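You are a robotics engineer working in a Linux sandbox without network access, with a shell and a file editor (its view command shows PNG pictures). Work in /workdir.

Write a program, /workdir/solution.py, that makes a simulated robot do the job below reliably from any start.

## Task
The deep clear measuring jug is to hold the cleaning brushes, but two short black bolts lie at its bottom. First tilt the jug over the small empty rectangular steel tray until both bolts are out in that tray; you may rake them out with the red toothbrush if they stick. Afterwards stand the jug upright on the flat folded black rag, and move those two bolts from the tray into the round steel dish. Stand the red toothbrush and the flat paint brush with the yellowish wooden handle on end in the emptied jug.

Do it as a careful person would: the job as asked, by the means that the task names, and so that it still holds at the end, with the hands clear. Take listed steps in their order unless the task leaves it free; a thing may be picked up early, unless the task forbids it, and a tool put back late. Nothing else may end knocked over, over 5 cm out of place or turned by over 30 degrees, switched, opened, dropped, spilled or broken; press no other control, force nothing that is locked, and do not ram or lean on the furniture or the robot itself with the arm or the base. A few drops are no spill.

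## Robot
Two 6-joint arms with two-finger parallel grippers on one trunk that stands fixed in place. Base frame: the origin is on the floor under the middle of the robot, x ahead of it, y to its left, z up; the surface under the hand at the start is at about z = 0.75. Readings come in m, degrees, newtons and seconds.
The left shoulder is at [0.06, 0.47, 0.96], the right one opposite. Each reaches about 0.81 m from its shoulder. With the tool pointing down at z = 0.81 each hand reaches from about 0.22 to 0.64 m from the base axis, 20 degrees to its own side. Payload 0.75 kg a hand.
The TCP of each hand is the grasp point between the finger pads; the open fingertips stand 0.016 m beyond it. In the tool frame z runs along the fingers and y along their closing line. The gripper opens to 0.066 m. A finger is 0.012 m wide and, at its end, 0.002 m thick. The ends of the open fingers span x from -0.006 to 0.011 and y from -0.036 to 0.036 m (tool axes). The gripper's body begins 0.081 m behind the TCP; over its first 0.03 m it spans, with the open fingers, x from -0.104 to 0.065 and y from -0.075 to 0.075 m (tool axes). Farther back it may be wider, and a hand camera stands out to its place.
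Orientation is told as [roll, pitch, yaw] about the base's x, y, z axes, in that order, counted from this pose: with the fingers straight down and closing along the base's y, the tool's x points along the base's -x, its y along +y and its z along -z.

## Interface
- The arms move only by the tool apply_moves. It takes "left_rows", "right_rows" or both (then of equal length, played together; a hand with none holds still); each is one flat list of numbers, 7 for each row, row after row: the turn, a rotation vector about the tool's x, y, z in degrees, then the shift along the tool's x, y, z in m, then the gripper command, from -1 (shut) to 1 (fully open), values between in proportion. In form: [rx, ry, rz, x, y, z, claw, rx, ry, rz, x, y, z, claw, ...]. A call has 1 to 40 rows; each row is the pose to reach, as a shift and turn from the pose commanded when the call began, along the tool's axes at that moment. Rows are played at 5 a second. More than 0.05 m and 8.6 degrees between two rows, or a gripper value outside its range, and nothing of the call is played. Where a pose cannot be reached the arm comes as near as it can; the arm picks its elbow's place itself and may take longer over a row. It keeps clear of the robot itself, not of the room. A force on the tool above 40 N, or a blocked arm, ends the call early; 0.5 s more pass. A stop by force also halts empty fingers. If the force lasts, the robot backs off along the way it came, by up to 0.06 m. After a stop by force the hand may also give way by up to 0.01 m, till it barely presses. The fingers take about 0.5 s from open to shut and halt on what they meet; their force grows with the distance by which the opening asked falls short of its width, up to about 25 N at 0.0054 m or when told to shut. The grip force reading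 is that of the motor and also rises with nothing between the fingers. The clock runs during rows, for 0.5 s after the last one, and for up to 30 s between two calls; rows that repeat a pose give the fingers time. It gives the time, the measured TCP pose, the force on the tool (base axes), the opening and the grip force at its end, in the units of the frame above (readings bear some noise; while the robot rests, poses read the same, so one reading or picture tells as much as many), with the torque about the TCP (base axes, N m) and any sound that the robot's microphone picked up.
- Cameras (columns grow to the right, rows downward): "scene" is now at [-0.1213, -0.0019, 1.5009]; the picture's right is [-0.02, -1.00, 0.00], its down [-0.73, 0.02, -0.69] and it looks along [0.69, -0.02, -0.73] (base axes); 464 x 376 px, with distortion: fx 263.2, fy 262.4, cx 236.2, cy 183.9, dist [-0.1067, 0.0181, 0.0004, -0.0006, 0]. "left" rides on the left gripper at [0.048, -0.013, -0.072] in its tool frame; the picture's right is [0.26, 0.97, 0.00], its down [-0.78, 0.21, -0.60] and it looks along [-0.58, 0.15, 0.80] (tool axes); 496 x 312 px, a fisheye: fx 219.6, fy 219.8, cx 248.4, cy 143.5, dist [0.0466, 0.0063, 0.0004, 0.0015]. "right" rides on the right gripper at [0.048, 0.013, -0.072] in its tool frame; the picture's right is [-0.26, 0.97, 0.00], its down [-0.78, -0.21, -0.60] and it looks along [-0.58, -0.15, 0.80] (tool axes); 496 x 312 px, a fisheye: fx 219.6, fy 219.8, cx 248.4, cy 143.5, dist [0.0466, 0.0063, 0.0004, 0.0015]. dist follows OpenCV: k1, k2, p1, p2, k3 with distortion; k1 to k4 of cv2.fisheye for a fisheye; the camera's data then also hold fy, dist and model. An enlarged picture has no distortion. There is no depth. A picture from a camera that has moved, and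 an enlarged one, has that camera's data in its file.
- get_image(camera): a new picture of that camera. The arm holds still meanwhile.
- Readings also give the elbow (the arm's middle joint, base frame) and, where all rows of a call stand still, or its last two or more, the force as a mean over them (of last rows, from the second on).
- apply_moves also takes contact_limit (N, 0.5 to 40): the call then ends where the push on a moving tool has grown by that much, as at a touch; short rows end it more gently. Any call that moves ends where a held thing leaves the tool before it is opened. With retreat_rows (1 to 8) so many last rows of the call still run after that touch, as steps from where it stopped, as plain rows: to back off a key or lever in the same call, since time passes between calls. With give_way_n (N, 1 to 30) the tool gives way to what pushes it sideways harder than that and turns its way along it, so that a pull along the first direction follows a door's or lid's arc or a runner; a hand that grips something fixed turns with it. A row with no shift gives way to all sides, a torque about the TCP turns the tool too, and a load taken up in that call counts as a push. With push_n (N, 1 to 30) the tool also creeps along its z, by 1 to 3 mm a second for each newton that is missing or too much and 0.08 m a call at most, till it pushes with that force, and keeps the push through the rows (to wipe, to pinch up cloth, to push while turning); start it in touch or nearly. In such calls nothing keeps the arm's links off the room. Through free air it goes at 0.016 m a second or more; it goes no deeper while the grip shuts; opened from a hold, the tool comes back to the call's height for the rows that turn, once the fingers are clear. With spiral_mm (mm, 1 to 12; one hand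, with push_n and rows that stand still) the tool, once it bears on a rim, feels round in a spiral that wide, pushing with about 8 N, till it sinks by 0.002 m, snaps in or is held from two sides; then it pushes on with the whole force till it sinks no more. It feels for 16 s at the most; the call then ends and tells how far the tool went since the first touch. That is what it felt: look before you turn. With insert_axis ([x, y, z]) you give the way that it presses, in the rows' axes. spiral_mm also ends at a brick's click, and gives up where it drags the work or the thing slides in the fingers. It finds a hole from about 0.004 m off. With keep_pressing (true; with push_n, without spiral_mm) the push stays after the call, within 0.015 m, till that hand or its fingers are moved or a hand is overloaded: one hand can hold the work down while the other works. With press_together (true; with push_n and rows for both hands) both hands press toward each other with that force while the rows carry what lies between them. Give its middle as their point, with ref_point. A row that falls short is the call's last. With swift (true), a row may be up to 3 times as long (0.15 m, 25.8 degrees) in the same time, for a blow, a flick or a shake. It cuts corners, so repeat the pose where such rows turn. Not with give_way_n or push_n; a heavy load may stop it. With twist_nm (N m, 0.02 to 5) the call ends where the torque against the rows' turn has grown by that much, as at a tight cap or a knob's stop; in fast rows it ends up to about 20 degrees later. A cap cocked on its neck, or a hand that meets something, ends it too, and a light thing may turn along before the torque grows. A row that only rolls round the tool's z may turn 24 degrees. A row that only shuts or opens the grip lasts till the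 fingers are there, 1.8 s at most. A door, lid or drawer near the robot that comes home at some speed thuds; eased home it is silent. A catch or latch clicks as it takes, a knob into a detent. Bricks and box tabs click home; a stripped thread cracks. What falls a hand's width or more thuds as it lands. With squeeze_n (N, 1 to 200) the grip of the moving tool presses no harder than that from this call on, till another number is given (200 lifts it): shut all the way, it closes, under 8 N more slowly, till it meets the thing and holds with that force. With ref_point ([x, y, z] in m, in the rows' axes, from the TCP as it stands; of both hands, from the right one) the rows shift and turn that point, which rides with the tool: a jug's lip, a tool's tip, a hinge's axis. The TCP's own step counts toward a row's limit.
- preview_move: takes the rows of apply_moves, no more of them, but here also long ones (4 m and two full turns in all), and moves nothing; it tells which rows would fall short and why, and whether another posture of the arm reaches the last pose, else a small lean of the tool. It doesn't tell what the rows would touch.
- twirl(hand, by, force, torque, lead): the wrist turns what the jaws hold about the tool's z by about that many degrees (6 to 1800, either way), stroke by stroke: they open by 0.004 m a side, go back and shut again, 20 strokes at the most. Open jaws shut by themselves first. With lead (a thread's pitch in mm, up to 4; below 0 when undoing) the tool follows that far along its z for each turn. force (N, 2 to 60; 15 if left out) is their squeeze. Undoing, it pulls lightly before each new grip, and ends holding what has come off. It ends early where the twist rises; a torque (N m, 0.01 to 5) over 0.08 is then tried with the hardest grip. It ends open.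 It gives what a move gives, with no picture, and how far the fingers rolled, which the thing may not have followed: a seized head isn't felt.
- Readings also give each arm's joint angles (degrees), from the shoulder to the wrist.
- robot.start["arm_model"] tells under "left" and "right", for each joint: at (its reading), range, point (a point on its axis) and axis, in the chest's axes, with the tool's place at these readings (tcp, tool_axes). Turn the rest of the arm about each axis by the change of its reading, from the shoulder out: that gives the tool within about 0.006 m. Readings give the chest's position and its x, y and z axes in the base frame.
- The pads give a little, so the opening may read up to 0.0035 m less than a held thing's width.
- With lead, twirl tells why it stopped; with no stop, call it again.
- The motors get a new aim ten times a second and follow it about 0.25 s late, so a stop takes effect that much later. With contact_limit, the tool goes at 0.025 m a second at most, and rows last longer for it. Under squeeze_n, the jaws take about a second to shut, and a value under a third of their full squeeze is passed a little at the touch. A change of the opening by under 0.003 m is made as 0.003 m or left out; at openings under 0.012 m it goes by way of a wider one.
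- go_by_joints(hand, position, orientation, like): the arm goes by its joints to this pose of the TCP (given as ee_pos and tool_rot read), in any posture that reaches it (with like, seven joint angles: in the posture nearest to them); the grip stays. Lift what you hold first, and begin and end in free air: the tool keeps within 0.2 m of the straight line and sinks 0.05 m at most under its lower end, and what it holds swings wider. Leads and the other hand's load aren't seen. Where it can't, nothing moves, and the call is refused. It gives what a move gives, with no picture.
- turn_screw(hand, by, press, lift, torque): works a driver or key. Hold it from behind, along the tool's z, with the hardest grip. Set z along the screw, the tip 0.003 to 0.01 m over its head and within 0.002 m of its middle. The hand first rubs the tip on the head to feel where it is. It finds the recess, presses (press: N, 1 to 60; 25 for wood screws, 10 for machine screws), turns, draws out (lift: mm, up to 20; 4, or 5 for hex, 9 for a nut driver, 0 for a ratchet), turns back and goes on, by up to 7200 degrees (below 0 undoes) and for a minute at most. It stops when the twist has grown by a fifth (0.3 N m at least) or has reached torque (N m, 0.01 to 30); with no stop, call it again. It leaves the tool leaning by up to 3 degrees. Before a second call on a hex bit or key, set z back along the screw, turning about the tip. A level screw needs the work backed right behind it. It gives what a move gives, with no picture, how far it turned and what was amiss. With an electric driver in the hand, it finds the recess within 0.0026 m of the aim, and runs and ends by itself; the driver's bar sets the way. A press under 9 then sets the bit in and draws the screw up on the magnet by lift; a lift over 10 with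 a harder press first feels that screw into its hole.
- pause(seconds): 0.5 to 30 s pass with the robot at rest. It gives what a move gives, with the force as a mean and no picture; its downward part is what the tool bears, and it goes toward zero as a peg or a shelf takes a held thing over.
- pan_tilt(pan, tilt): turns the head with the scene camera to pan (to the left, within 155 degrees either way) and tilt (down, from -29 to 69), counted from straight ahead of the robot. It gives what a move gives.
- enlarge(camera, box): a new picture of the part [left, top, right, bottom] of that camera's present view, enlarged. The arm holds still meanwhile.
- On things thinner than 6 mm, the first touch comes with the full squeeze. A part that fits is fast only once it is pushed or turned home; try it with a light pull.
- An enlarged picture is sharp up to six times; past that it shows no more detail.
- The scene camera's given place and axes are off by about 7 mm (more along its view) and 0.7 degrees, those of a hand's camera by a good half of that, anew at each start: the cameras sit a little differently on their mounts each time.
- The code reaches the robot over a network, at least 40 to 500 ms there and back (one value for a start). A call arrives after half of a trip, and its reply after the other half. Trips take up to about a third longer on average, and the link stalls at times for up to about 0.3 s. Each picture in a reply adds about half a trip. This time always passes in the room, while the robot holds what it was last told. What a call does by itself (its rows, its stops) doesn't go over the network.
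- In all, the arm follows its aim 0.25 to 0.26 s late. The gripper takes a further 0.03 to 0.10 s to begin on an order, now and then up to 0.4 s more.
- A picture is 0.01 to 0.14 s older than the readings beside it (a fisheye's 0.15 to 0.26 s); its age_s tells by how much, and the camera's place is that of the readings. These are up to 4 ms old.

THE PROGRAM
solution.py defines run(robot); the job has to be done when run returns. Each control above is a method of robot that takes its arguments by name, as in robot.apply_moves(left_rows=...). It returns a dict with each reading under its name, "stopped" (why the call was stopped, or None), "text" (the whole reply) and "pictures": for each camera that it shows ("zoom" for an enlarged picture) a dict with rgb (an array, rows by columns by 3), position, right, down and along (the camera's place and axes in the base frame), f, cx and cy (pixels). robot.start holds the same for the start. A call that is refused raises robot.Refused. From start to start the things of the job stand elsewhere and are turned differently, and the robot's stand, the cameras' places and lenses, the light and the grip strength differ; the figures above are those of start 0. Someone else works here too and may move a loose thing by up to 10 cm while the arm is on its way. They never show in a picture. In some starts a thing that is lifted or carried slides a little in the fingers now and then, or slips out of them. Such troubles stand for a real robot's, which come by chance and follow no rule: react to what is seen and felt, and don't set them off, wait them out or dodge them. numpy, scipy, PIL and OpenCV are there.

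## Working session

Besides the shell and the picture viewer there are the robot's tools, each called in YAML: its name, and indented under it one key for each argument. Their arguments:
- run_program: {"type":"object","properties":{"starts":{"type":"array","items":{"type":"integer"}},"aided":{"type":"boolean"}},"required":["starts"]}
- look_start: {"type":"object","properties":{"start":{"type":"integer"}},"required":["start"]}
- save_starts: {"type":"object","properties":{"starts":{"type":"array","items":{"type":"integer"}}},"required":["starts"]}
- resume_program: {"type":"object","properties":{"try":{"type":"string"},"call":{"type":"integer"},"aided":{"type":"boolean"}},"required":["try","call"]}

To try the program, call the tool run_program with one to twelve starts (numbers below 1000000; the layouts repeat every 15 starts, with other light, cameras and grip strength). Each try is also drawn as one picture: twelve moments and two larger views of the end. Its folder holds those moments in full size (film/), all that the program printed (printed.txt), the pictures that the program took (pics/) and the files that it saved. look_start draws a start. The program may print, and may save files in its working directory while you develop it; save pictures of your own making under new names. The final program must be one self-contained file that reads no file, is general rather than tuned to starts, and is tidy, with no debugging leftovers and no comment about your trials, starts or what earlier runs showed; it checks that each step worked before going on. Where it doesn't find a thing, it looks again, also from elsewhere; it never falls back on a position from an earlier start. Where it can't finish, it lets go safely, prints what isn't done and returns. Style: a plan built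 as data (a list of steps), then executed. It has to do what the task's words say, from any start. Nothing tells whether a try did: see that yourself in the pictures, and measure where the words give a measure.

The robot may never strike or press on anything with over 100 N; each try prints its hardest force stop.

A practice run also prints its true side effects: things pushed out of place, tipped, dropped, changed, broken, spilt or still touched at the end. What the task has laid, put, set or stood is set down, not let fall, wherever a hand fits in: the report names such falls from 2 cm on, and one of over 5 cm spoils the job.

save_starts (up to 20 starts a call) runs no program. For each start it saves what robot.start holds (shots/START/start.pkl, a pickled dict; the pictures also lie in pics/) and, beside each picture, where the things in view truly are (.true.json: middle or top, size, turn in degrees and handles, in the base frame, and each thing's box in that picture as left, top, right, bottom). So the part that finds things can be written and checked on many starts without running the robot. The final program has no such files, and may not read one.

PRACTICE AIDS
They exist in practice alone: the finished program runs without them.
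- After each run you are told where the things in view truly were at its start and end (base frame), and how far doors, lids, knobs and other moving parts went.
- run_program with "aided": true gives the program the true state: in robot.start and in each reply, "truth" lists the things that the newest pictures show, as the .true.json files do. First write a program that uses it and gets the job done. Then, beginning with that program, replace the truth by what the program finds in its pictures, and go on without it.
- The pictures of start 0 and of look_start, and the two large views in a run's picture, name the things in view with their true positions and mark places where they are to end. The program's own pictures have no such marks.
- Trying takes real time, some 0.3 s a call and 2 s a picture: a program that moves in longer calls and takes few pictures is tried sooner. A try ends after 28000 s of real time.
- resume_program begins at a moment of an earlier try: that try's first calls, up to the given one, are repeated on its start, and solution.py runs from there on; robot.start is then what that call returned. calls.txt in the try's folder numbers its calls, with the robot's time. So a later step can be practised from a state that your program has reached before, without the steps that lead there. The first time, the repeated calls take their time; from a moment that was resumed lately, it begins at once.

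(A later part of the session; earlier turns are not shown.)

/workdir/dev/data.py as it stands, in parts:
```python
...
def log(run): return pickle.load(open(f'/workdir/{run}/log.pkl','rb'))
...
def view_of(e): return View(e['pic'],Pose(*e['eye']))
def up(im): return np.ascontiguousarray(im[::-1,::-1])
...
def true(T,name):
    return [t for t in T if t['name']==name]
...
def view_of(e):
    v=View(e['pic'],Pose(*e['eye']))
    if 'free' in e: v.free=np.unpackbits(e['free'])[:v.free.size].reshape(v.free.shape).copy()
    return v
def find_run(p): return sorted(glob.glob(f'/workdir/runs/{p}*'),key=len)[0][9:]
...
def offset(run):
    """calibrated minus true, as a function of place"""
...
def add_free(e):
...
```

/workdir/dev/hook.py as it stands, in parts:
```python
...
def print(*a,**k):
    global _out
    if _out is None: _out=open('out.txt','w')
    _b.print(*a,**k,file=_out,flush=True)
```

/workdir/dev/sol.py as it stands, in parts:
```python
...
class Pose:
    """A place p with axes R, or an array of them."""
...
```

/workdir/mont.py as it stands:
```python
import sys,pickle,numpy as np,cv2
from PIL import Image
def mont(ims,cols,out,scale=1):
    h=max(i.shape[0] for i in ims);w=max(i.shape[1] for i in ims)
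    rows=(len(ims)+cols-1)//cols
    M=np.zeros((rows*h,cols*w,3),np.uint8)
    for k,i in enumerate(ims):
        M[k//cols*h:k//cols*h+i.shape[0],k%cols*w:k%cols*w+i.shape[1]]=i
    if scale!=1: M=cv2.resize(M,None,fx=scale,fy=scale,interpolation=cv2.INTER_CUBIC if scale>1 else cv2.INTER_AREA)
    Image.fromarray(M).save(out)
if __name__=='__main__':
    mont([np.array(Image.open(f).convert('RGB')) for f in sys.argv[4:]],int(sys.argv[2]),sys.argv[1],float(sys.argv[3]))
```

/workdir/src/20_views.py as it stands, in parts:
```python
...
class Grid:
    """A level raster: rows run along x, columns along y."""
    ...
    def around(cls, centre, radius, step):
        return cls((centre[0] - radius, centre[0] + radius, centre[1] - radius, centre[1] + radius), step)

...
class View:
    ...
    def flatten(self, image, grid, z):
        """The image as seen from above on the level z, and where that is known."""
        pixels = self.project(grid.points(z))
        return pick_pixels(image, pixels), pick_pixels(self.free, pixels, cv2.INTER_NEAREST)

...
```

```bash
cd /workdir/dev && cat data.py ds.py ev.py ev2.py show.py tr.py ed.py viz.py
```

```text
import sys,pickle,glob; sys.path.insert(0,'/workdir'); sys.path.insert(0,'/workdir/dev')
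from sol import *
from mont import mont
np.set_printoptions(suppress=True,linewidth=200,precision=3)
SURV=['runs/007_start0']+[f'runs/008_start{s}' for s in (2,3,5,6,7,8,10,11,13)]
def log(run): return pickle.load(open(f'/workdir/{run}/log.pkl','rb'))
def survey(run):
    L=log(run); given=View(L[0]['pic']).pose
    head=next((e['head'] for e in L if np.any(e['head'])),np.zeros(6))
    eye=adjusted(given,head)
    return [View(e['pic'],eye) for e in L[1:7]], L[0]['truth']
def view_of(e): return View(e['pic'],Pose(*e['eye']))
def up(im): return np.ascontiguousarray(im[::-1,::-1])
def rect(view,pose,ra,rb,res,grid=0.01,gain=1,A=(1,0,0),B=(0,1,0),lab=2):
    a=np.arange(ra[0],ra[1],res); b=np.arange(rb[1],rb[0],-res)
    P=pose(a[None,:,None]*np.array(A)+b[:,None,None]*np.array(B))
    im=pick_pixels(view.rgb,view.project(P),cv2.INTER_CUBIC)
    if gain!=1:
        m=np.median(im[im.sum(2)>0]); im=np.clip((im.astype(float)-m)*gain+128,0,255).astype(np.uint8)
    im=np.ascontiguousarray(im)
    if grid:
        for x in np.arange(np.ceil(ra[0]/grid),ra[1]/grid):
            px=int(round((x*grid-ra[0])/res))
            if x%lab==0: cv2.putText(im,str(int(round(x*grid*1000))),(px-8,10),0,0.35,(255,255,0))
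            for y in np.arange(np.ceil(rb[0]/grid),rb[1]/grid):
                py=int(round((rb[1]-y*grid)/res)); cv2.circle(im,(px,py),1,(0,255,0) if x and y else (255,0,0),-1)
                if y%lab==0: cv2.putText(im,str(int(round(y*grid*1000))),(0,py+4),0,0.35,(255,255,0))
    return im
def true(T,name):
    return [t for t in T if t['name']==name]
def draw(v,pts,scale=2,c=(255,0,0),im=None,r=1):
    if im is None: im=cv2.resize(v.rgb,None,fx=scale,fy=scale,interpolation=cv2.INTER_CUBIC)
    for u in v.project(pts):
        if np.abs(u).max()<5000: cv2.circle(im,tuple(np.round((u+0.5)*scale-0.5).astype(int)),r,c,-1)
    return im
def boost(v,g=2.5):
    v2=View(dict(v.picture),v.pose); m=np.median(v.rgb); v2.rgb=np.clip((v.rgb.astype(float)-m)*g+128,0,255).astype(np.uint8); return v2
def fake_arms():
    class R: reading=pickle.load(open('/workdir/shots/0/start.pkl','rb'))
    return {h:Arm(R,h) for h in HANDS}
def view_of(e):
    v=View(e['pic'],Pose(*e['eye']))
    if 'free' in e: v.free=np.unpackbits(e['free'])[:v.free.size].reshape(v.free.shape).copy()
    return v
def find_run(p): return sorted(glob.glob(f'/workdir/runs/{p}*'),key=len)[0][9:]
NAMES={'jug':'measuring jug','tray':'small steel tray','dish':'steel parts dish','rag':'folded dark rag','toothbrush':'old toothbrush','paint brush':'parts brush','bolt':'short bolt'}
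def true_pose(t,n):
    c=np.array(t['centre']); y=t['yaw']
    if n=='jug': c=c-0.015*heading(y); y+=180
    if n=='tray': y+=90
    return lying(c[0],c[1],y)
import os
def offset(run):
    """calibrated minus true, as a function of place"""
    f=f'/workdir/{run}/off.pkl'
    if not os.path.exists(f):
        v,T=survey(run); m=mosaic(v); A=[];B=[]
        for n in('tray','dish','rag'):
            t=true_pose(true(T,NAMES[n])[0],n); p=search([m],n,Grid.around(t.p,0.025,KINDS[n].step),count=1); A.append(t.p[:2]); B.append(p.p[:2])
        pickle.dump((np.array(A),np.array(B)),open(f,'wb'))
    A,B=pickle.load(open(f,'rb')); return np.r_[(B-A).mean(0),0]
_S=pickle.load(open('/workdir/shots/0/start.pkl','rb'))
def add_free(e):
    if 'free' in e: return
    class F(Rig):
        def __init__(s):
            s.reading=dict(_S); s.reading.update(e['read']); s.arms={h:Arm(s,h) for h in HANDS}
            for h in HANDS: s.arms[h].errors=e['errors'][h]
        def picture(s,*a): return e['pic']
        def eye(s,*a): return Pose(*e['eye'])
    e['free']=np.packbits(F().look(e['cam']).free)
# data set of sightings
from data import *
def sightings(name,runs=None,tag='sight '):
    for run in runs or sorted(r[9:] for r in glob.glob('/workdir/runs/0[12]*') if os.path.exists(r+'/log.pkl') and r[14:17]>='019'):
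        L=log(run); off=offset(run); k=0
        while k<len(L):
            e=L[k]; k+=1
            if e['tag']!=tag+name: continue
            es=[e]
            if k<len(L) and L[k]['tag']==e['tag'] and L[k]['cam']!='scene': es.append(L[k]); k+=1
            ts=[t for x in es[::-1] for t in true(x['truth'] or [],NAMES[name])]
            if not ts: continue
            P=true_pose(ts[0],name).shifted(off)
            yield run,es,P,ts[0]
# ev.py name : accuracy of sightings
from ds import *
from multiprocessing import Pool
name=sys.argv[1]; kind=KINDS[name]
def one(a):
    run,es,P,t=a
    views=[view_of(e) for e in es]; last=Pose(*es[0]['things'][name])
    if t['centre'][2]<0.7 or span(last.p,P.p)>0.1: return
    p=search(views,name,Grid.around(last.p,0.12,kind.step),last.p[2],last.yaw,50.0)
    G=[-0.055,0,0] if 'brush' in name else [-0.095,0,0] if name=='jug' else [0,0,0]
    d=(P.inverse()(p(G))-G)*1e3
    T=refine(views,kind.probes,Pose(at_height(P.p,last.p[2]),P.R),(0.003,0.003,0),(0,0,2))
    return (run[5:],es[0]['n'],len(es),round(d[0],1),round(d[1],1),round(wrap(p.yaw-P.yaw)),round(rating(views,kind.probes,p),2),round(share_seen(views,kind.probes,T),2),round(rating(views,kind.probes,T,0.2),2))
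if __name__=='__main__':
    S=list(sightings(name))[::int(sys.argv[2]) if len(sys.argv)>2 else 1]
    with Pool(2) as pool: R=[r for r in pool.map(one,S,1) if r]
    A=np.array([r[2:] for r in R],float)
    for n in(1,2):
        B=A[A[:,0]==n,1:]; print(n,'views',len(B),'median',np.median(B,0),'\n   5%',np.percentile(B,5,0),'95%',np.percentile(B,95,0))
    med=np.median(A,0)
    for r in R:
        if abs(r[3]-med[1])>7 or abs(r[4]-med[2])>5 or (abs(r[5]-med[3])>4 and name!='dish') or r[6]<kind.enough*1.15: print(*r)
# ev2.py name run:n ... overlay of search result (red) and truth (green)
from ds import *
name=sys.argv[1]; kind=KINDS[name]; ims=[]
for a in sys.argv[2:]:
    r,n=a.split(':')
    for run,es,P,t in sightings(name,[find_run(r)]):
        if es[0]['n']!=int(n): continue
        views=[view_of(e) for e in es]; last=Pose(*es[0]['things'][name])
        p=search(views,name,Grid.around(last.p,0.12,kind.step),last.p[2],last.yaw,50.0); P=Pose(at_height(P.p,last.p[2]),P.R)
        for v,e in zip(views,es):
            im=v.rgb.copy(); im[v.free==0]=im[v.free==0]*0.7+np.array([0,0,50]); im=cv2.resize(im,None,fx=1.5,fy=1.5,interpolation=cv2.INTER_CUBIC)
            draw(v,p(kind.probes.points[:,0]),1.5,(255,255,0),im,1); draw(v,P(kind.probes.points[:,0]),1.5,(0,255,0),im,1); ims.append(im)
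        print(a,{h:es[-1]['read'][h+'_joint angles'] for h in HANDS if h==es[-1]['cam']})
mont(ims,int(os.environ.get('C',2)),'/workdir/v/a.png',float(os.environ.get('S',0.8)))
# show.py run cols scale [tag-regex] [cam]
from data import *
import re
run=find_run(sys.argv[1]); L=log(run); ims=[]
pat=sys.argv[4] if len(sys.argv)>4 else '.'; cam=sys.argv[5] if len(sys.argv)>5 else None
for e in L:
    if re.search(pat,f"{e['tag']}#{e['n']}#") and e['tag'] and (cam is None or e['cam'] in cam):
        im=e['pic']['rgb'].copy(); cv2.putText(im,f"{e['n']} {e['tag']}",(3,14),0,0.55,(255,255,0),1); ims.append(im)
print(len(ims)); mont(ims,int(sys.argv[2]),'/workdir/v/a.png',float(sys.argv[3]))
from data import *
run=find_run(sys.argv[1]); L=log(run); last={}
for e in L:
    for t in e['truth'] or []:
        if any(k in t['name'] for k in sys.argv[2:]) and 'bolt' not in t['name']:
            cur=(t['centre'],t.get('yaw'),t.get('tilt'))
            if t['name'] not in last or np.abs(np.subtract(cur[0],last[t['name']][0])).max()>0.003: print(e['n'],e['read']['clock'],e['tag'],t['name'][:9],*cur); last[t['name']]=cur
def sub(f,a,b,n=1):
    f='/workdir/'+f; s=open(f).read(); assert s.count(a)==n,(f,a,s.count(a)); open(f,'w').write(s.replace(a,b))
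def between(f,a,b,new):
    f='/workdir/'+f; s=open(f).read(); i=s.index(a); j=s.index(b,i+1) if b else len(s); open(f,'w').write(s[:i]+new+s[j:])
import sys; sys.path.insert(0,'/workdir'); sys.path.insert(0,'/workdir/dev')
from core0 import *
from mont import mont
def plane(c,O,A,B,ra,rb,res,grid=0.01,gain=None):
    a=np.arange(ra[0],ra[1],res); b=np.arange(rb[1],rb[0],-res)
    P=np.array(O)+a[None,:,None]*np.array(A)+b[:,None,None]*np.array(B)
    uv=project(c,P.reshape(-1,3)).reshape(len(b),len(a),2).astype(np.float32)
    im=cv2.remap(c['rgb'],uv[...,0],uv[...,1],cv2.INTER_CUBIC)
    if gain:
        m=np.median(im[im.sum(2)>0]); im=np.clip((im.astype(float)-m)*gain+128,0,255).astype(np.uint8)
    if grid:
        for x in np.arange(np.ceil(ra[0]/grid),ra[1]/grid):
            px=int(round((x*grid-ra[0])/res))
            if x%2==0: cv2.putText(im,str(int(round(x*grid*1000))),(px-8,10),0,0.35,(255,255,0))
            for y in np.arange(np.ceil(rb[0]/grid),rb[1]/grid):
                py=int(round((rb[1]-y*grid)/res)); cv2.circle(im,(px,py),1,(0,255,0) if x and y else (255,0,0),-1)
                if y%2==0: cv2.putText(im,str(int(round(y*grid*1000))),(0,py+4),0,0.35,(255,255,0))
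    return im
```

```bash
cd /workdir/dev && export OMP_NUM_THREADS=1 OPENBLAS_NUM_THREADS=1 && cat hook.py && cat ../src/*.py > sol.py && cat > b0.py <<'E'
from data import *
run=find_run(sys.argv[1]); L=log(run)
for e in L:
    print(e['n'],e['tag'],e['cam'],e['pic']['rgb'].shape,round(e['pic']['f']),[ (t['centre'],t['yaw'],t.get('tilt')) for t in true(e['truth'] or [],'short bolt')] if 'bolt' in e['tag'] or e['tag']=='peek' else '')
E
python3 b0.py 020_start0 | cut -c1-200; ls ../runs | grep -E '^0(19|20)'
```

```text
# ---- development only
import pickle as _pk, time as _time
_LOG=[]
np.set_printoptions(suppress=True,linewidth=200,precision=3)
_call=Rig.call
def _logged(self,control,**a):
    r=_call(self,control,**a); _logged.n+=1
    if control in('apply_moves','go_by_joints'):
        for h in HANDS:
            if h+'_rows' in a or a.get('hand')==h:
                arm=self.arms[h]; P=arm.pose
                print(f"  #{_logged.n} t={r['clock']} {h[0]} n={len(a.get(h+'_rows',[]))//7} p={P.p.round(4)} z={P.R[:,2].round(2)} q={arm.angles.round()} w={r[h+'_gripper_width']} gf={r[h+'_finger_force']} F={r[h+'_ft_force']}",
                      *[l for l in r['text'].split('\n') if not l.startswith(('left_','right_','chest','head','clock','left joints','right joints'))])
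    if r.get('pictures'):
        cam=a['camera']; pic=next(iter(r['pictures'].values())); e=self.eye(cam)
        _LOG.append(dict(n=_logged.n,cam=cam,pic=pic,eye=(e.p,e.R),truth=r.get('truth'),tag=_logged.tag,
                         read={k:v for k,v in self.reading.items() if k not in('pictures','truth','text')},
                         errors={h:x.errors.copy() for h,x in self.arms.items()},head=self.head_error.copy()))
    return r
_logged.n=0; _logged.tag=''
Rig.call=_logged
_calibrate=calibrate
def calibrate(views,shots,shifts):
    t=_time.process_time(); out=_calibrate(views,shots,shifts)
    print('shifts',shifts,'\nhead',out[0].round(2),'\nright',out[1]['right'].round(2),'\nleft',out[1]['left'].round(2),'\nsupport',out[2],'cpu',round(_time.process_time()-t,1))
    return out
def _save(): _pk.dump(_LOG,open('log.pkl','wb'))
import builtins as _b
_out=None
def print(*a,**k):
    global _out
    if _out is None: _out=open('out.txt','w')
    _b.print(*a,**k,file=_out,flush=True)
4  scene (376, 464, 3) 263 
5  scene (380, 464, 3) 775 
6  scene (380, 464, 3) 854 
7  scene (380, 464, 3) 773 
8  scene (380, 464, 3) 968 
9  scene (380, 464, 3) 1062 
10  scene (380, 464, 3) 963 
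13  right (312, 496, 3) 220 
16  right (312, 496, 3) 220 
19  right (312, 496, 3) 220 
22  right (312, 496, 3) 220 
25  right (312, 496, 3) 220 
29  left (312, 496, 3) 220 
32  left (312, 496, 3) 220 
35  left (312, 496, 3) 220 
38  left (312, 496, 3) 220 
41  left (312, 496, 3) 220 
45 sight jug scene (380, 464, 3) 1169 
46 sight jug right (312, 496, 3) 220 
48 sight jug scene (380, 464, 3) 1169 
49 sight jug right (312, 496, 3) 220 
54 check_hold scene (380, 464, 3) 1461 
55 check_hold right (312, 496, 3) 220 
57 check_hold scene (380, 464, 3) 1059 
58 check_hold right (312, 496, 3) 220 
59 sight tray scene (380, 464, 3) 918 
60 sight tray right (312, 496, 3) 220 
64 check_hold scene (380, 464, 3) 1044 
65 check_hold right (312, 496, 3) 220 
67 check_hold scene (380, 464, 3) 1439 
68 check_hold right (312, 496, 3) 220 
78 sight tray scene (380, 464, 3) 918 
79 count_bolts tray scene (380, 464, 3) 1554 [([0.462, -0.377, 0.759], -18.0, 149), ([0.425, -0.407, 0.759], -70.0, 31)]
82 peek right (496, 496, 3) 483 [([0.462, -0.377, 0.759], -18.0, 149), ([0.425, -0.407, 0.759], -70.0, 31)]
84 sight rag scene (380, 464, 3) 945 
85 sight jug scene (380, 464, 3) 1182 
88 sight jug scene (380, 464, 3) 1182 
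89 sight jug right (312, 496, 3) 220 
91 sight jug scene (380, 464, 3) 1182 
92 sight jug right (312, 496, 3) 220 
100 check_hold scene (380, 464, 3) 1459 
101 check_hold right (312, 496, 3) 220 
103 check_hold scene (380, 464, 3) 1376 
104 check_hold right (312, 496, 3) 220 
105 sight rag scene (380, 464, 3) 945 
106 sight rag right (312, 496, 3) 220 
115 sight rag scene (380, 464, 3) 945 
116 sight jug scene (380, 464, 3) 1093 
117 sight dish scene (380, 464, 3) 1381 
118 count_bolts dish scene (380, 464, 3) 2954 [([0.462, -0.377, 0.759], -18.0, 149), ([0.425, -0.407, 0.759], -70.0, 31)]
121 peek right (496, 496, 3) 741 [([0.462, -0.377, 0.759], -18.0, 149), ([0.425, -0.407, 0.759], -70.0, 31)]
123 peek right (496, 496, 3) 1046 [([0.462, -0.377, 0.759], -18.0, 149), ([0.425, -0.407, 0.759], -70.0, 31)]
125 sight tray scene (380, 464, 3) 918 
126 count_bolts tray scene (380, 464, 3) 1554 [([0.462, -0.377, 0.759], -18.0, 149), ([0.425, -0.407, 0.759], -70.0, 31)]
128 peek right (496, 496, 3) 406 [([0.462, -0.377, 0.759], -18.0, 149), ([0.425, -0.407, 0.759], -70.0, 31)]
131 sight_bolt scene (380, 464, 3) 3499 [([0.462, -0.377, 0.759], -18.0, 149), ([0.425, -0.407, 0.759], -70.0, 31)]
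132 sight_bolt right (496, 496, 3) 413 [([0.462, -0.377, 0.759], -18.0, 149), ([0.425, -0.407, 0.759], -70.0, 31)]
134 sight_bolt scene (380, 464, 3) 3499 [([0.462, -0.377, 0.759], -18.0, 149), ([0.425, -0.407, 0.759], -70.0, 31)]
135 sight_bolt right (496, 496, 3) 372 [([0.462, -0.377, 0.759], -18.0, 149), ([0.425, -0.407, 0.759], -70.0, 31)]
142 sight dish scene (380, 464, 3) 1381 
143 sight dish right (312, 496, 3) 220 
152 sight dish scene (380, 464, 3) 1381 
153 count_bolts dish scene (380, 464, 3) 2954 [([0.728, -0.23, 0.769], 8.0, 90), ([0.425, -0.407, 0.759], -70.0, 31)]
156 peek right (496, 496, 3) 736 [([0.728, -0.23, 0.769], 8.0, 90), ([0.425, -0.407, 0.759], -70.0, 31)]
158 sight dish scene (380, 464, 3) 1381 
159 count_bolts dish scene (380, 464, 3) 2954 [([0.728, -0.23, 0.769], 8.0, 90), ([0.425, -0.407, 0.759], -70.0, 31)]
161 peek right (496, 496, 3) 733 [([0.728, -0.23, 0.769], 8.0, 90), ([0.425, -0.407, 0.759], -70.0, 31)]
163 peek right (496, 496, 3) 1046 [([0.728, -0.23, 0.769], 8.0, 90), ([0.425, -0.407, 0.759], -70.0, 31)]
165 sight tray scene (380, 464, 3) 918 
166 count_bolts tray scene (380, 464, 3) 1554 [([0.728, -0.23, 0.769], 8.0, 90), ([0.425, -0.407, 0.759], -70.0, 31)]
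168 peek right (496, 496, 3) 397 [([0.728, -0.23, 0.769], 8.0, 90), ([0.425, -0.407, 0.759], -70.0, 31)]
171 sight_bolt scene (380, 464, 3) 3362 [([0.728, -0.23, 0.769], 8.0, 90), ([0.425, -0.407, 0.759], -70.0, 31)]
172 sight_bolt right (496, 496, 3) 507 [([0.728, -0.23, 0.769], 8.0, 90), ([0.425, -0.407, 0.759], -70.0, 31)]
174 sight_bolt scene (380, 464, 3) 3362 [([0.728, -0.23, 0.769], 8.0, 90), ([0.425, -0.407, 0.759], -70.0, 31)]
175 sight_bolt right (496, 496, 3) 436 [([0.728, -0.23, 0.769], 8.0, 90), ([0.425, -0.407, 0.759], -70.0, 31)]
183 sight dish scene (380, 464, 3) 1381 
184 sight dish right (312, 496, 3) 220 
195 sight dish scene (380, 464, 3) 1381 
196 count_bolts dish scene (380, 464, 3) 2954 [([0.728, -0.23, 0.769], 8.0, 90), ([0.72, -0.255, 0.769], 31.0, 31)]
199 peek right (496, 496, 3) 743 [([0.728, -0.23, 0.769], 8.0, 90), ([0.72, -0.255, 0.769], 31.0, 31)]
201 sight toothbrush scene (380, 464, 3) 1439 
204 sight toothbrush scene (380, 464, 3) 1422 
205 sight toothbrush left (312, 496, 3) 220 
208 sight toothbrush scene (380, 464, 3) 1420 
209 sight toothbrush left (312, 496, 3) 220 
216 check_hold scene (380, 464, 3) 1816 
217 check_hold left (496, 496, 3) 549 
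219 check_hold scene (380, 464, 3) 1518 
220 check_hold left (496, 496, 3) 320 
221 sight jug scene (380, 464, 3) 1106 
222 sight jug left (496, 496, 3) 345 
229 sight jug scene (380, 464, 3) 1106 
230  scene (380, 464, 3) 1463 
231 sight paint brush scene (380, 464, 3) 1451 
233 sight paint brush scene (380, 464, 3) 1451 
234 sight paint brush left (312, 496, 3) 220 
236 sight paint brush scene (380, 464, 3) 1454 
237 sight paint brush left (312, 496, 3) 220 
243 check_hold scene (380, 464, 3) 1850 
244 check_hold left (496, 496, 3) 294 
247 check_hold scene (380, 464, 3) 1610 
248 check_hold left (496, 496, 3) 412 
249 sight jug scene (380, 464, 3) 1106 
250 sight jug left (496, 496, 3) 341 
257 sight jug scene (380, 464, 3) 1106 
258  scene (380, 464, 3) 1463 
259 sight rag scene (380, 464, 3) 938 
260 sight jug scene (380, 464, 3) 1106 
261 sight dish scene (380, 464, 3) 1381 
262 count_bolts dish scene (380, 464, 3) 2954 [([0.728, -0.23, 0.769], 8.0, 90), ([0.72, -0.255, 0.769], 31.0, 31)]
264 peek right (496, 496, 3) 730 [([0.728, -0.23, 0.769], 8.0, 90), ([0.72, -0.255, 0.769], 31.0, 31)]
266 sight jug scene (380, 464, 3) 1106 
267  scene (380, 464, 3) 1441 
268 sight jug scene (380, 464, 3) 1106 
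269  scene (380, 464, 3) 1463 
019_start0
019_start1
019_start11
019_start2
019_start6
019_start7
020_start0
020_start1
020_start10
020_start12
020_start13
020_start14
020_start2
020_start3
020_start4
020_start5
020_start8
020_start9
```

```bash
cd /workdir/dev && export OMP_NUM_THREADS=1 OPENBLAS_NUM_THREADS=1 && cat > b1.py <<'E'
# gather bolt views into one small file
from data import *
D=[]
for run in sorted(r[9:] for r in glob.glob('/workdir/runs/0[12]*') if os.path.exists(r+'/log.pkl') and r[14:17]>='019'):
    L=log(run); cur=None
    for k,e in enumerate(L):
        if e['tag'].startswith('count_bolts') and e['cam']=='scene':
            cur=dict(run=run,n=e['n'],place=e['tag'].split()[1],es=[e]); D.append(cur)
        elif e['tag']=='sight_bolt' and e['cam']=='scene':
            cur=dict(run=run,n=e['n'],place='near',es=[e]); D.append(cur)
        elif cur and (e['tag']=='peek' and cur['place']!='near' or e['tag']=='sight_bolt'): cur['es'].append(e)
        else: cur=None
    off=offset(run)
    for d in D:
        if d['run']==run:
            d['off']=off
            for e in d['es']: add_free(e)
pickle.dump(D,open('bolts.pkl','wb'))
import collections; print(collections.Counter((d['place'],len(d['es'])) for d in D)); print([k for k in D[0]['es'][0]])
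E
python3 b1.py; cat > b2.py <<'E'
from data import *
D=pickle.load(open('bolts.pkl','rb'))
place=sys.argv[1]; seen=set(); ims=[]
for d in D:
    if d['place']!=place or (d['run'] in seen) or len(d['es'])<2: continue
    if place=='dish' and not all(t['centre'][2]>0.765 for t in true(d['es'][1]['truth'],'short bolt')): continue
    seen.add(d['run'])
    im=d['es'][int(sys.argv[2])]['pic']['rgb'].copy(); cv2.putText(im,f"{d['run'][5:]} {d['n']}",(3,14),0,0.55,(255,255,0),1); ims.append(im)
mont(ims,4,'/workdir/v/a.png',0.8)
E
python3 b2.py tray 1
```

```text
Counter({('tray', 2): 65, ('near', 2): 56, ('dish', 2): 42, ('dish', 3): 20})
['n', 'cam', 'pic', 'eye', 'truth', 'tag', 'read', 'errors', 'head', 'free', 'things', 'hold']
```

View /workdir/v/a.png

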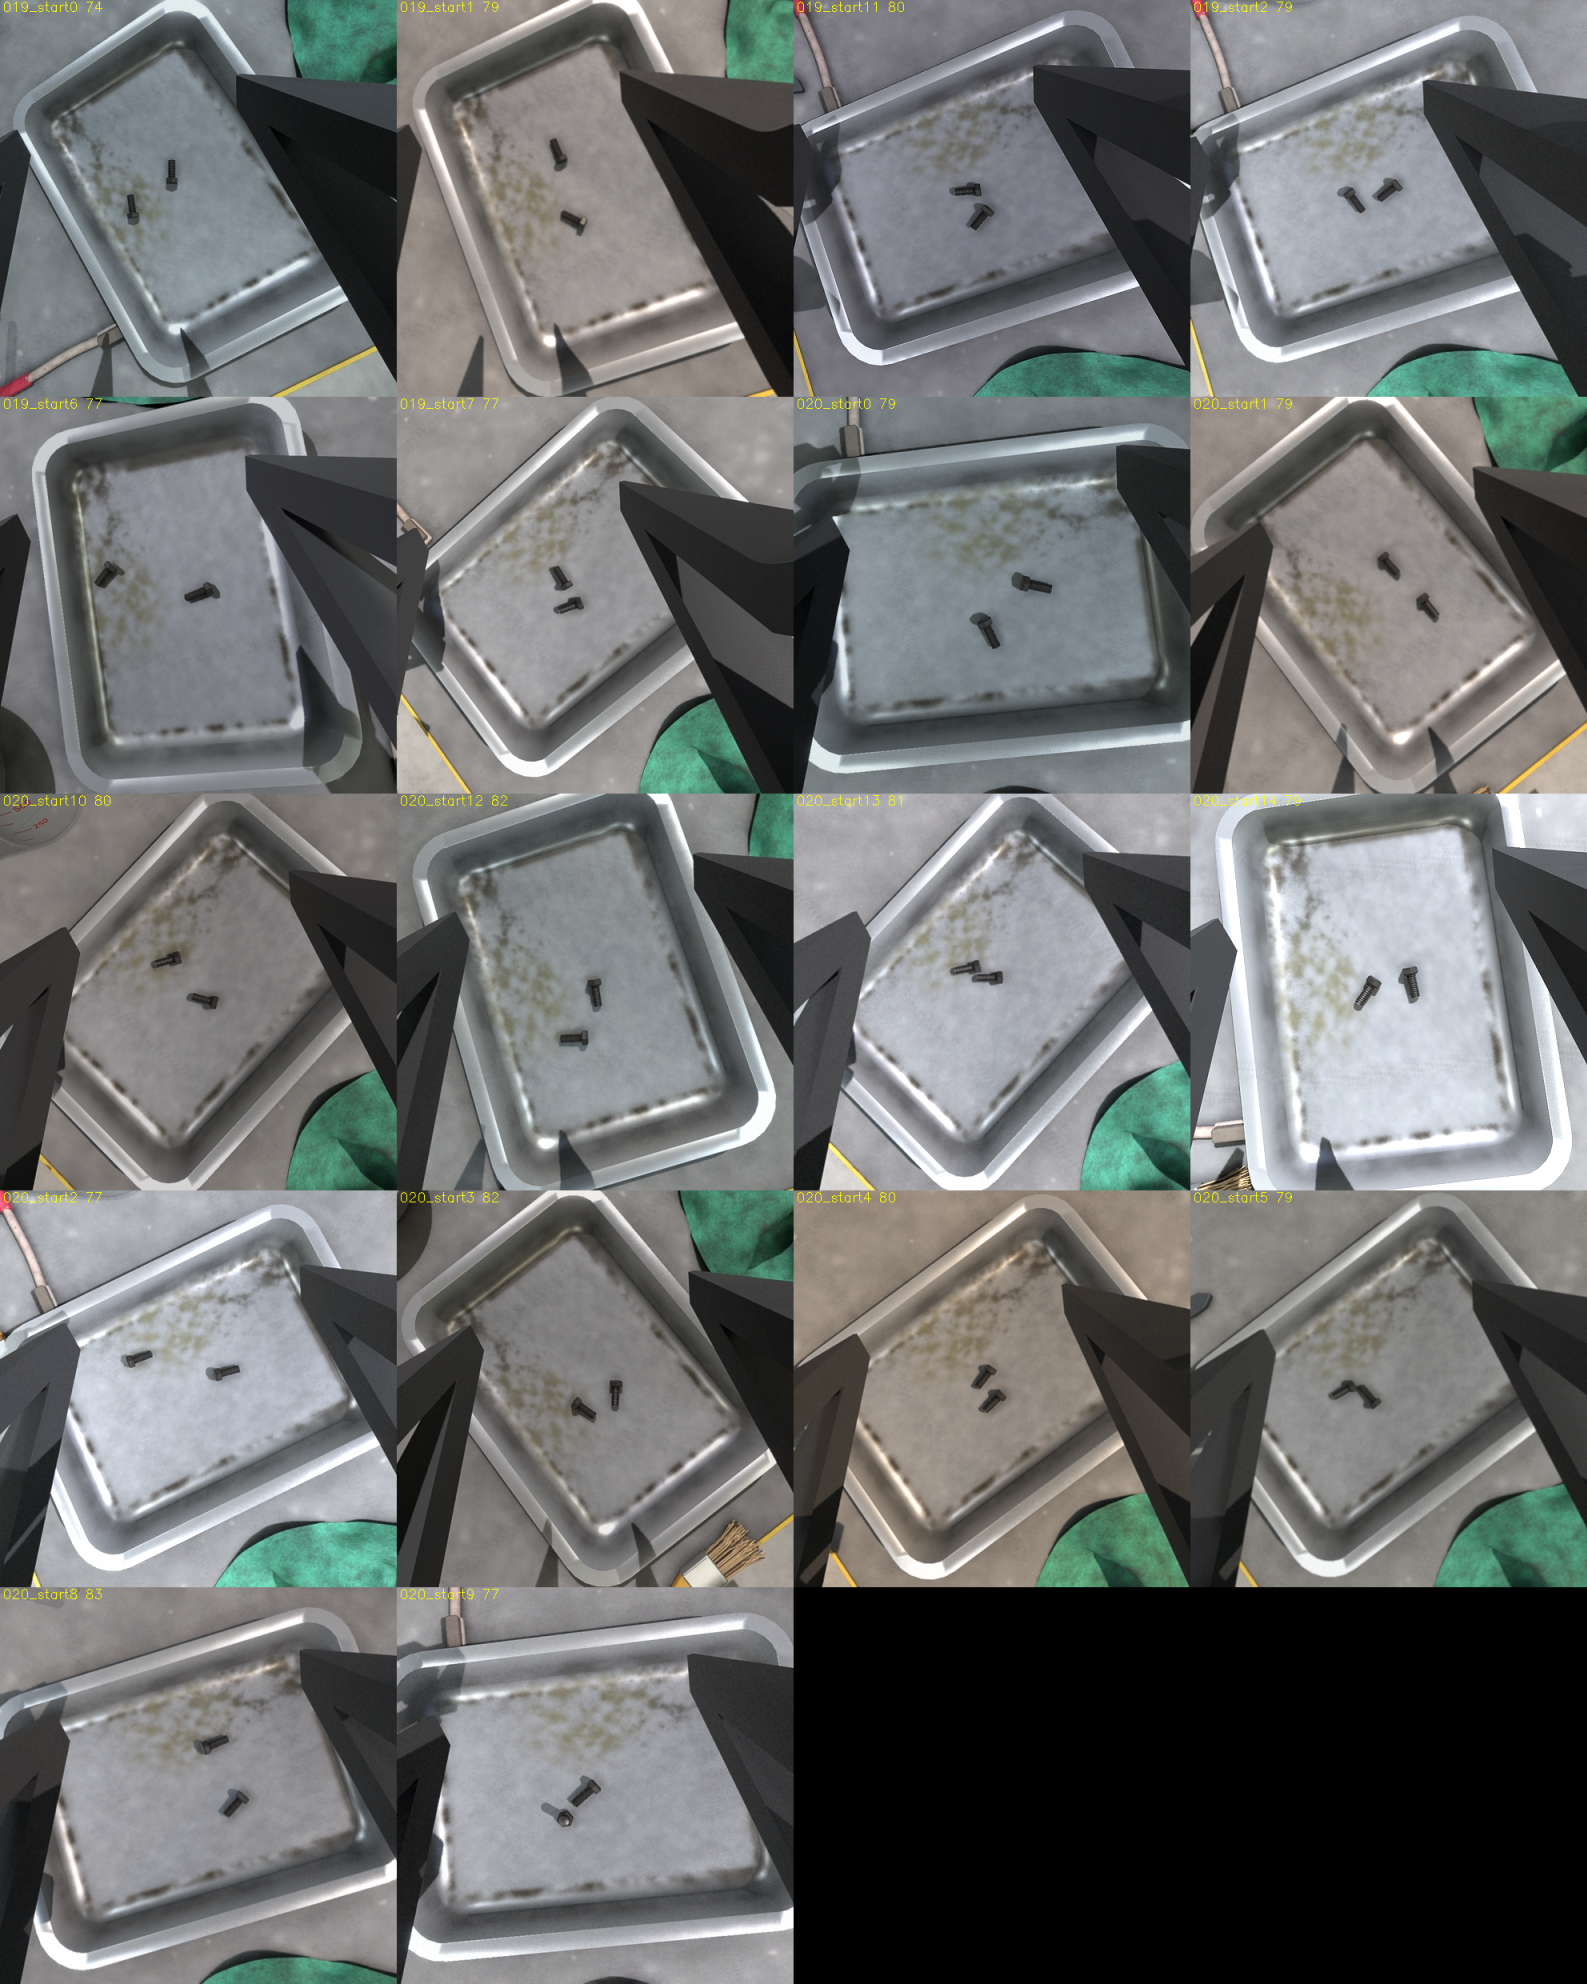

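```bash
cd /workdir/dev && export OMP_NUM_THREADS=1 OPENBLAS_NUM_THREADS=1 && python3 b2.py dish 1; python3 - <<'E'
from data import *
D=pickle.load(open('bolts.pkl','rb')); seen=set()
for d in D:
    if d['run'] in seen: continue
    seen.add(d['run']); print(d['run'],[(t.get('size'),t.get('tilt')) for t in true(d['es'][1]['truth'],'short bolt')])
E
```

```text
runs/019_start0 [([0.023, 0.011, 0.012], 90), ([0.023, 0.011, 0.012], 149)]
runs/019_start1 [([0.023, 0.011, 0.012], 31), ([0.023, 0.011, 0.012], 90)]
runs/019_start11 [([0.023, 0.011, 0.012], 31), ([0.023, 0.011, 0.012], 149)]
runs/019_start2 [([0.023, 0.011, 0.012], 90), ([0.023, 0.011, 0.012], 90)]
runs/019_start6 [([0.023, 0.011, 0.012], 90), ([0.023, 0.011, 0.012], 90)]
runs/019_start7 [([0.023, 0.011, 0.012], 90), ([0.023, 0.011, 0.012], 90)]
runs/020_start0 [([0.023, 0.011, 0.012], 149), ([0.023, 0.011, 0.012], 31)]
runs/020_start1 [([0.023, 0.011, 0.012], 90), ([0.023, 0.011, 0.012], 31)]
runs/020_start10 [([0.023, 0.011, 0.012], 31), ([0.023, 0.011, 0.012], 90)]
runs/020_start12 [([0.023, 0.011, 0.012], 90), ([0.023, 0.011, 0.012], 31)]
runs/020_start13 [([0.023, 0.011, 0.012], 90), ([0.023, 0.011, 0.012], 90)]
runs/020_start14 [([0.023, 0.011, 0.012], 31), ([0.023, 0.011, 0.012], 90)]
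runs/020_start2 [([0.023, 0.011, 0.012], 149), ([0.023, 0.011, 0.012], 90)]
runs/020_start3 [([0.023, 0.011, 0.012], 31), ([0.023, 0.011, 0.012], 31)]
runs/020_start4 [([0.023, 0.011, 0.012], 31), ([0.023, 0.011, 0.012], 90)]
runs/020_start5 [([0.023, 0.011, 0.012], 90), ([0.023, 0.011, 0.012], 149)]
runs/020_start8 [([0.023, 0.011, 0.012], 149), ([0.023, 0.011, 0.012], 90)]
runs/020_start9 [([0.023, 0.011, 0.012], 90), ([0.023, 0.011, 0.012], 90)]
```

View /workdir/v/a.png

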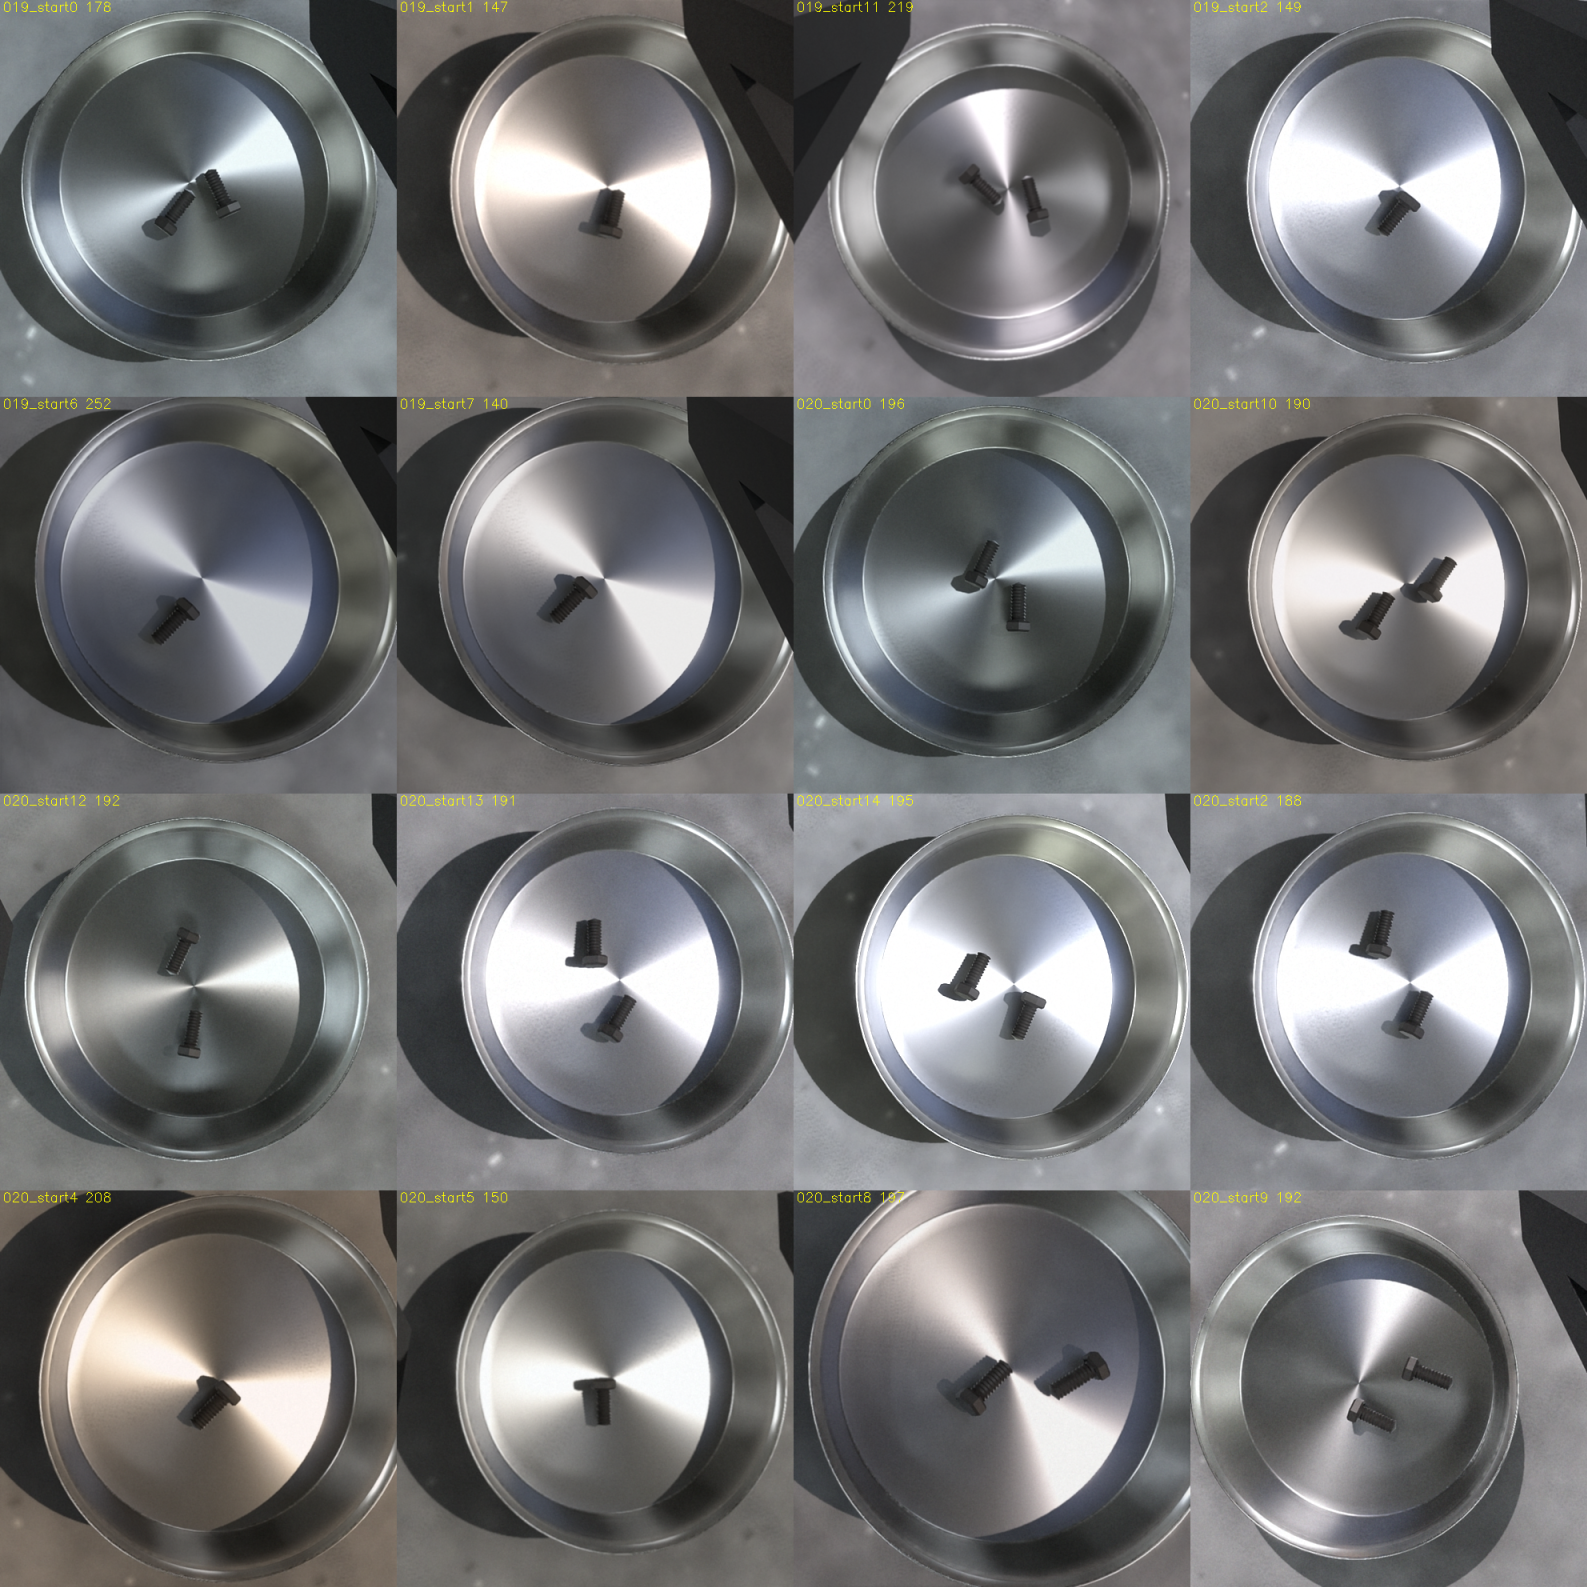

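```bash
cd /workdir/dev && export OMP_NUM_THREADS=1 OPENBLAS_NUM_THREADS=1 && cat > b3.py <<'E'
from data import *
D=pickle.load(open('bolts.pkl','rb')); ims=[]
for d in [d for d in D if d['place']=='near'][int(sys.argv[1])::int(sys.argv[2])]:
    b=Pose(*d['es'][0]['things']['bolt']) if 'things' in d['es'][0] else None
    if b is None: continue
    g=Grid.around(b.p,0.035,0.00035)
    for e in d['es']:
        v=view_of(e); im,k=v.flatten(v.rgb,g,b.p[2]+0.005); im=im.copy(); im[k==0,2]=255
        im=up(im); cv2.putText(im,f"{d['run'][5:]} {d['n']}",(3,14),0,0.45,(255,255,0),1); ims.append(im)
mont(ims,8,'/workdir/v/a.png',1.0)
E
python3 b3.py 0 2
```

```text
(no output)
```

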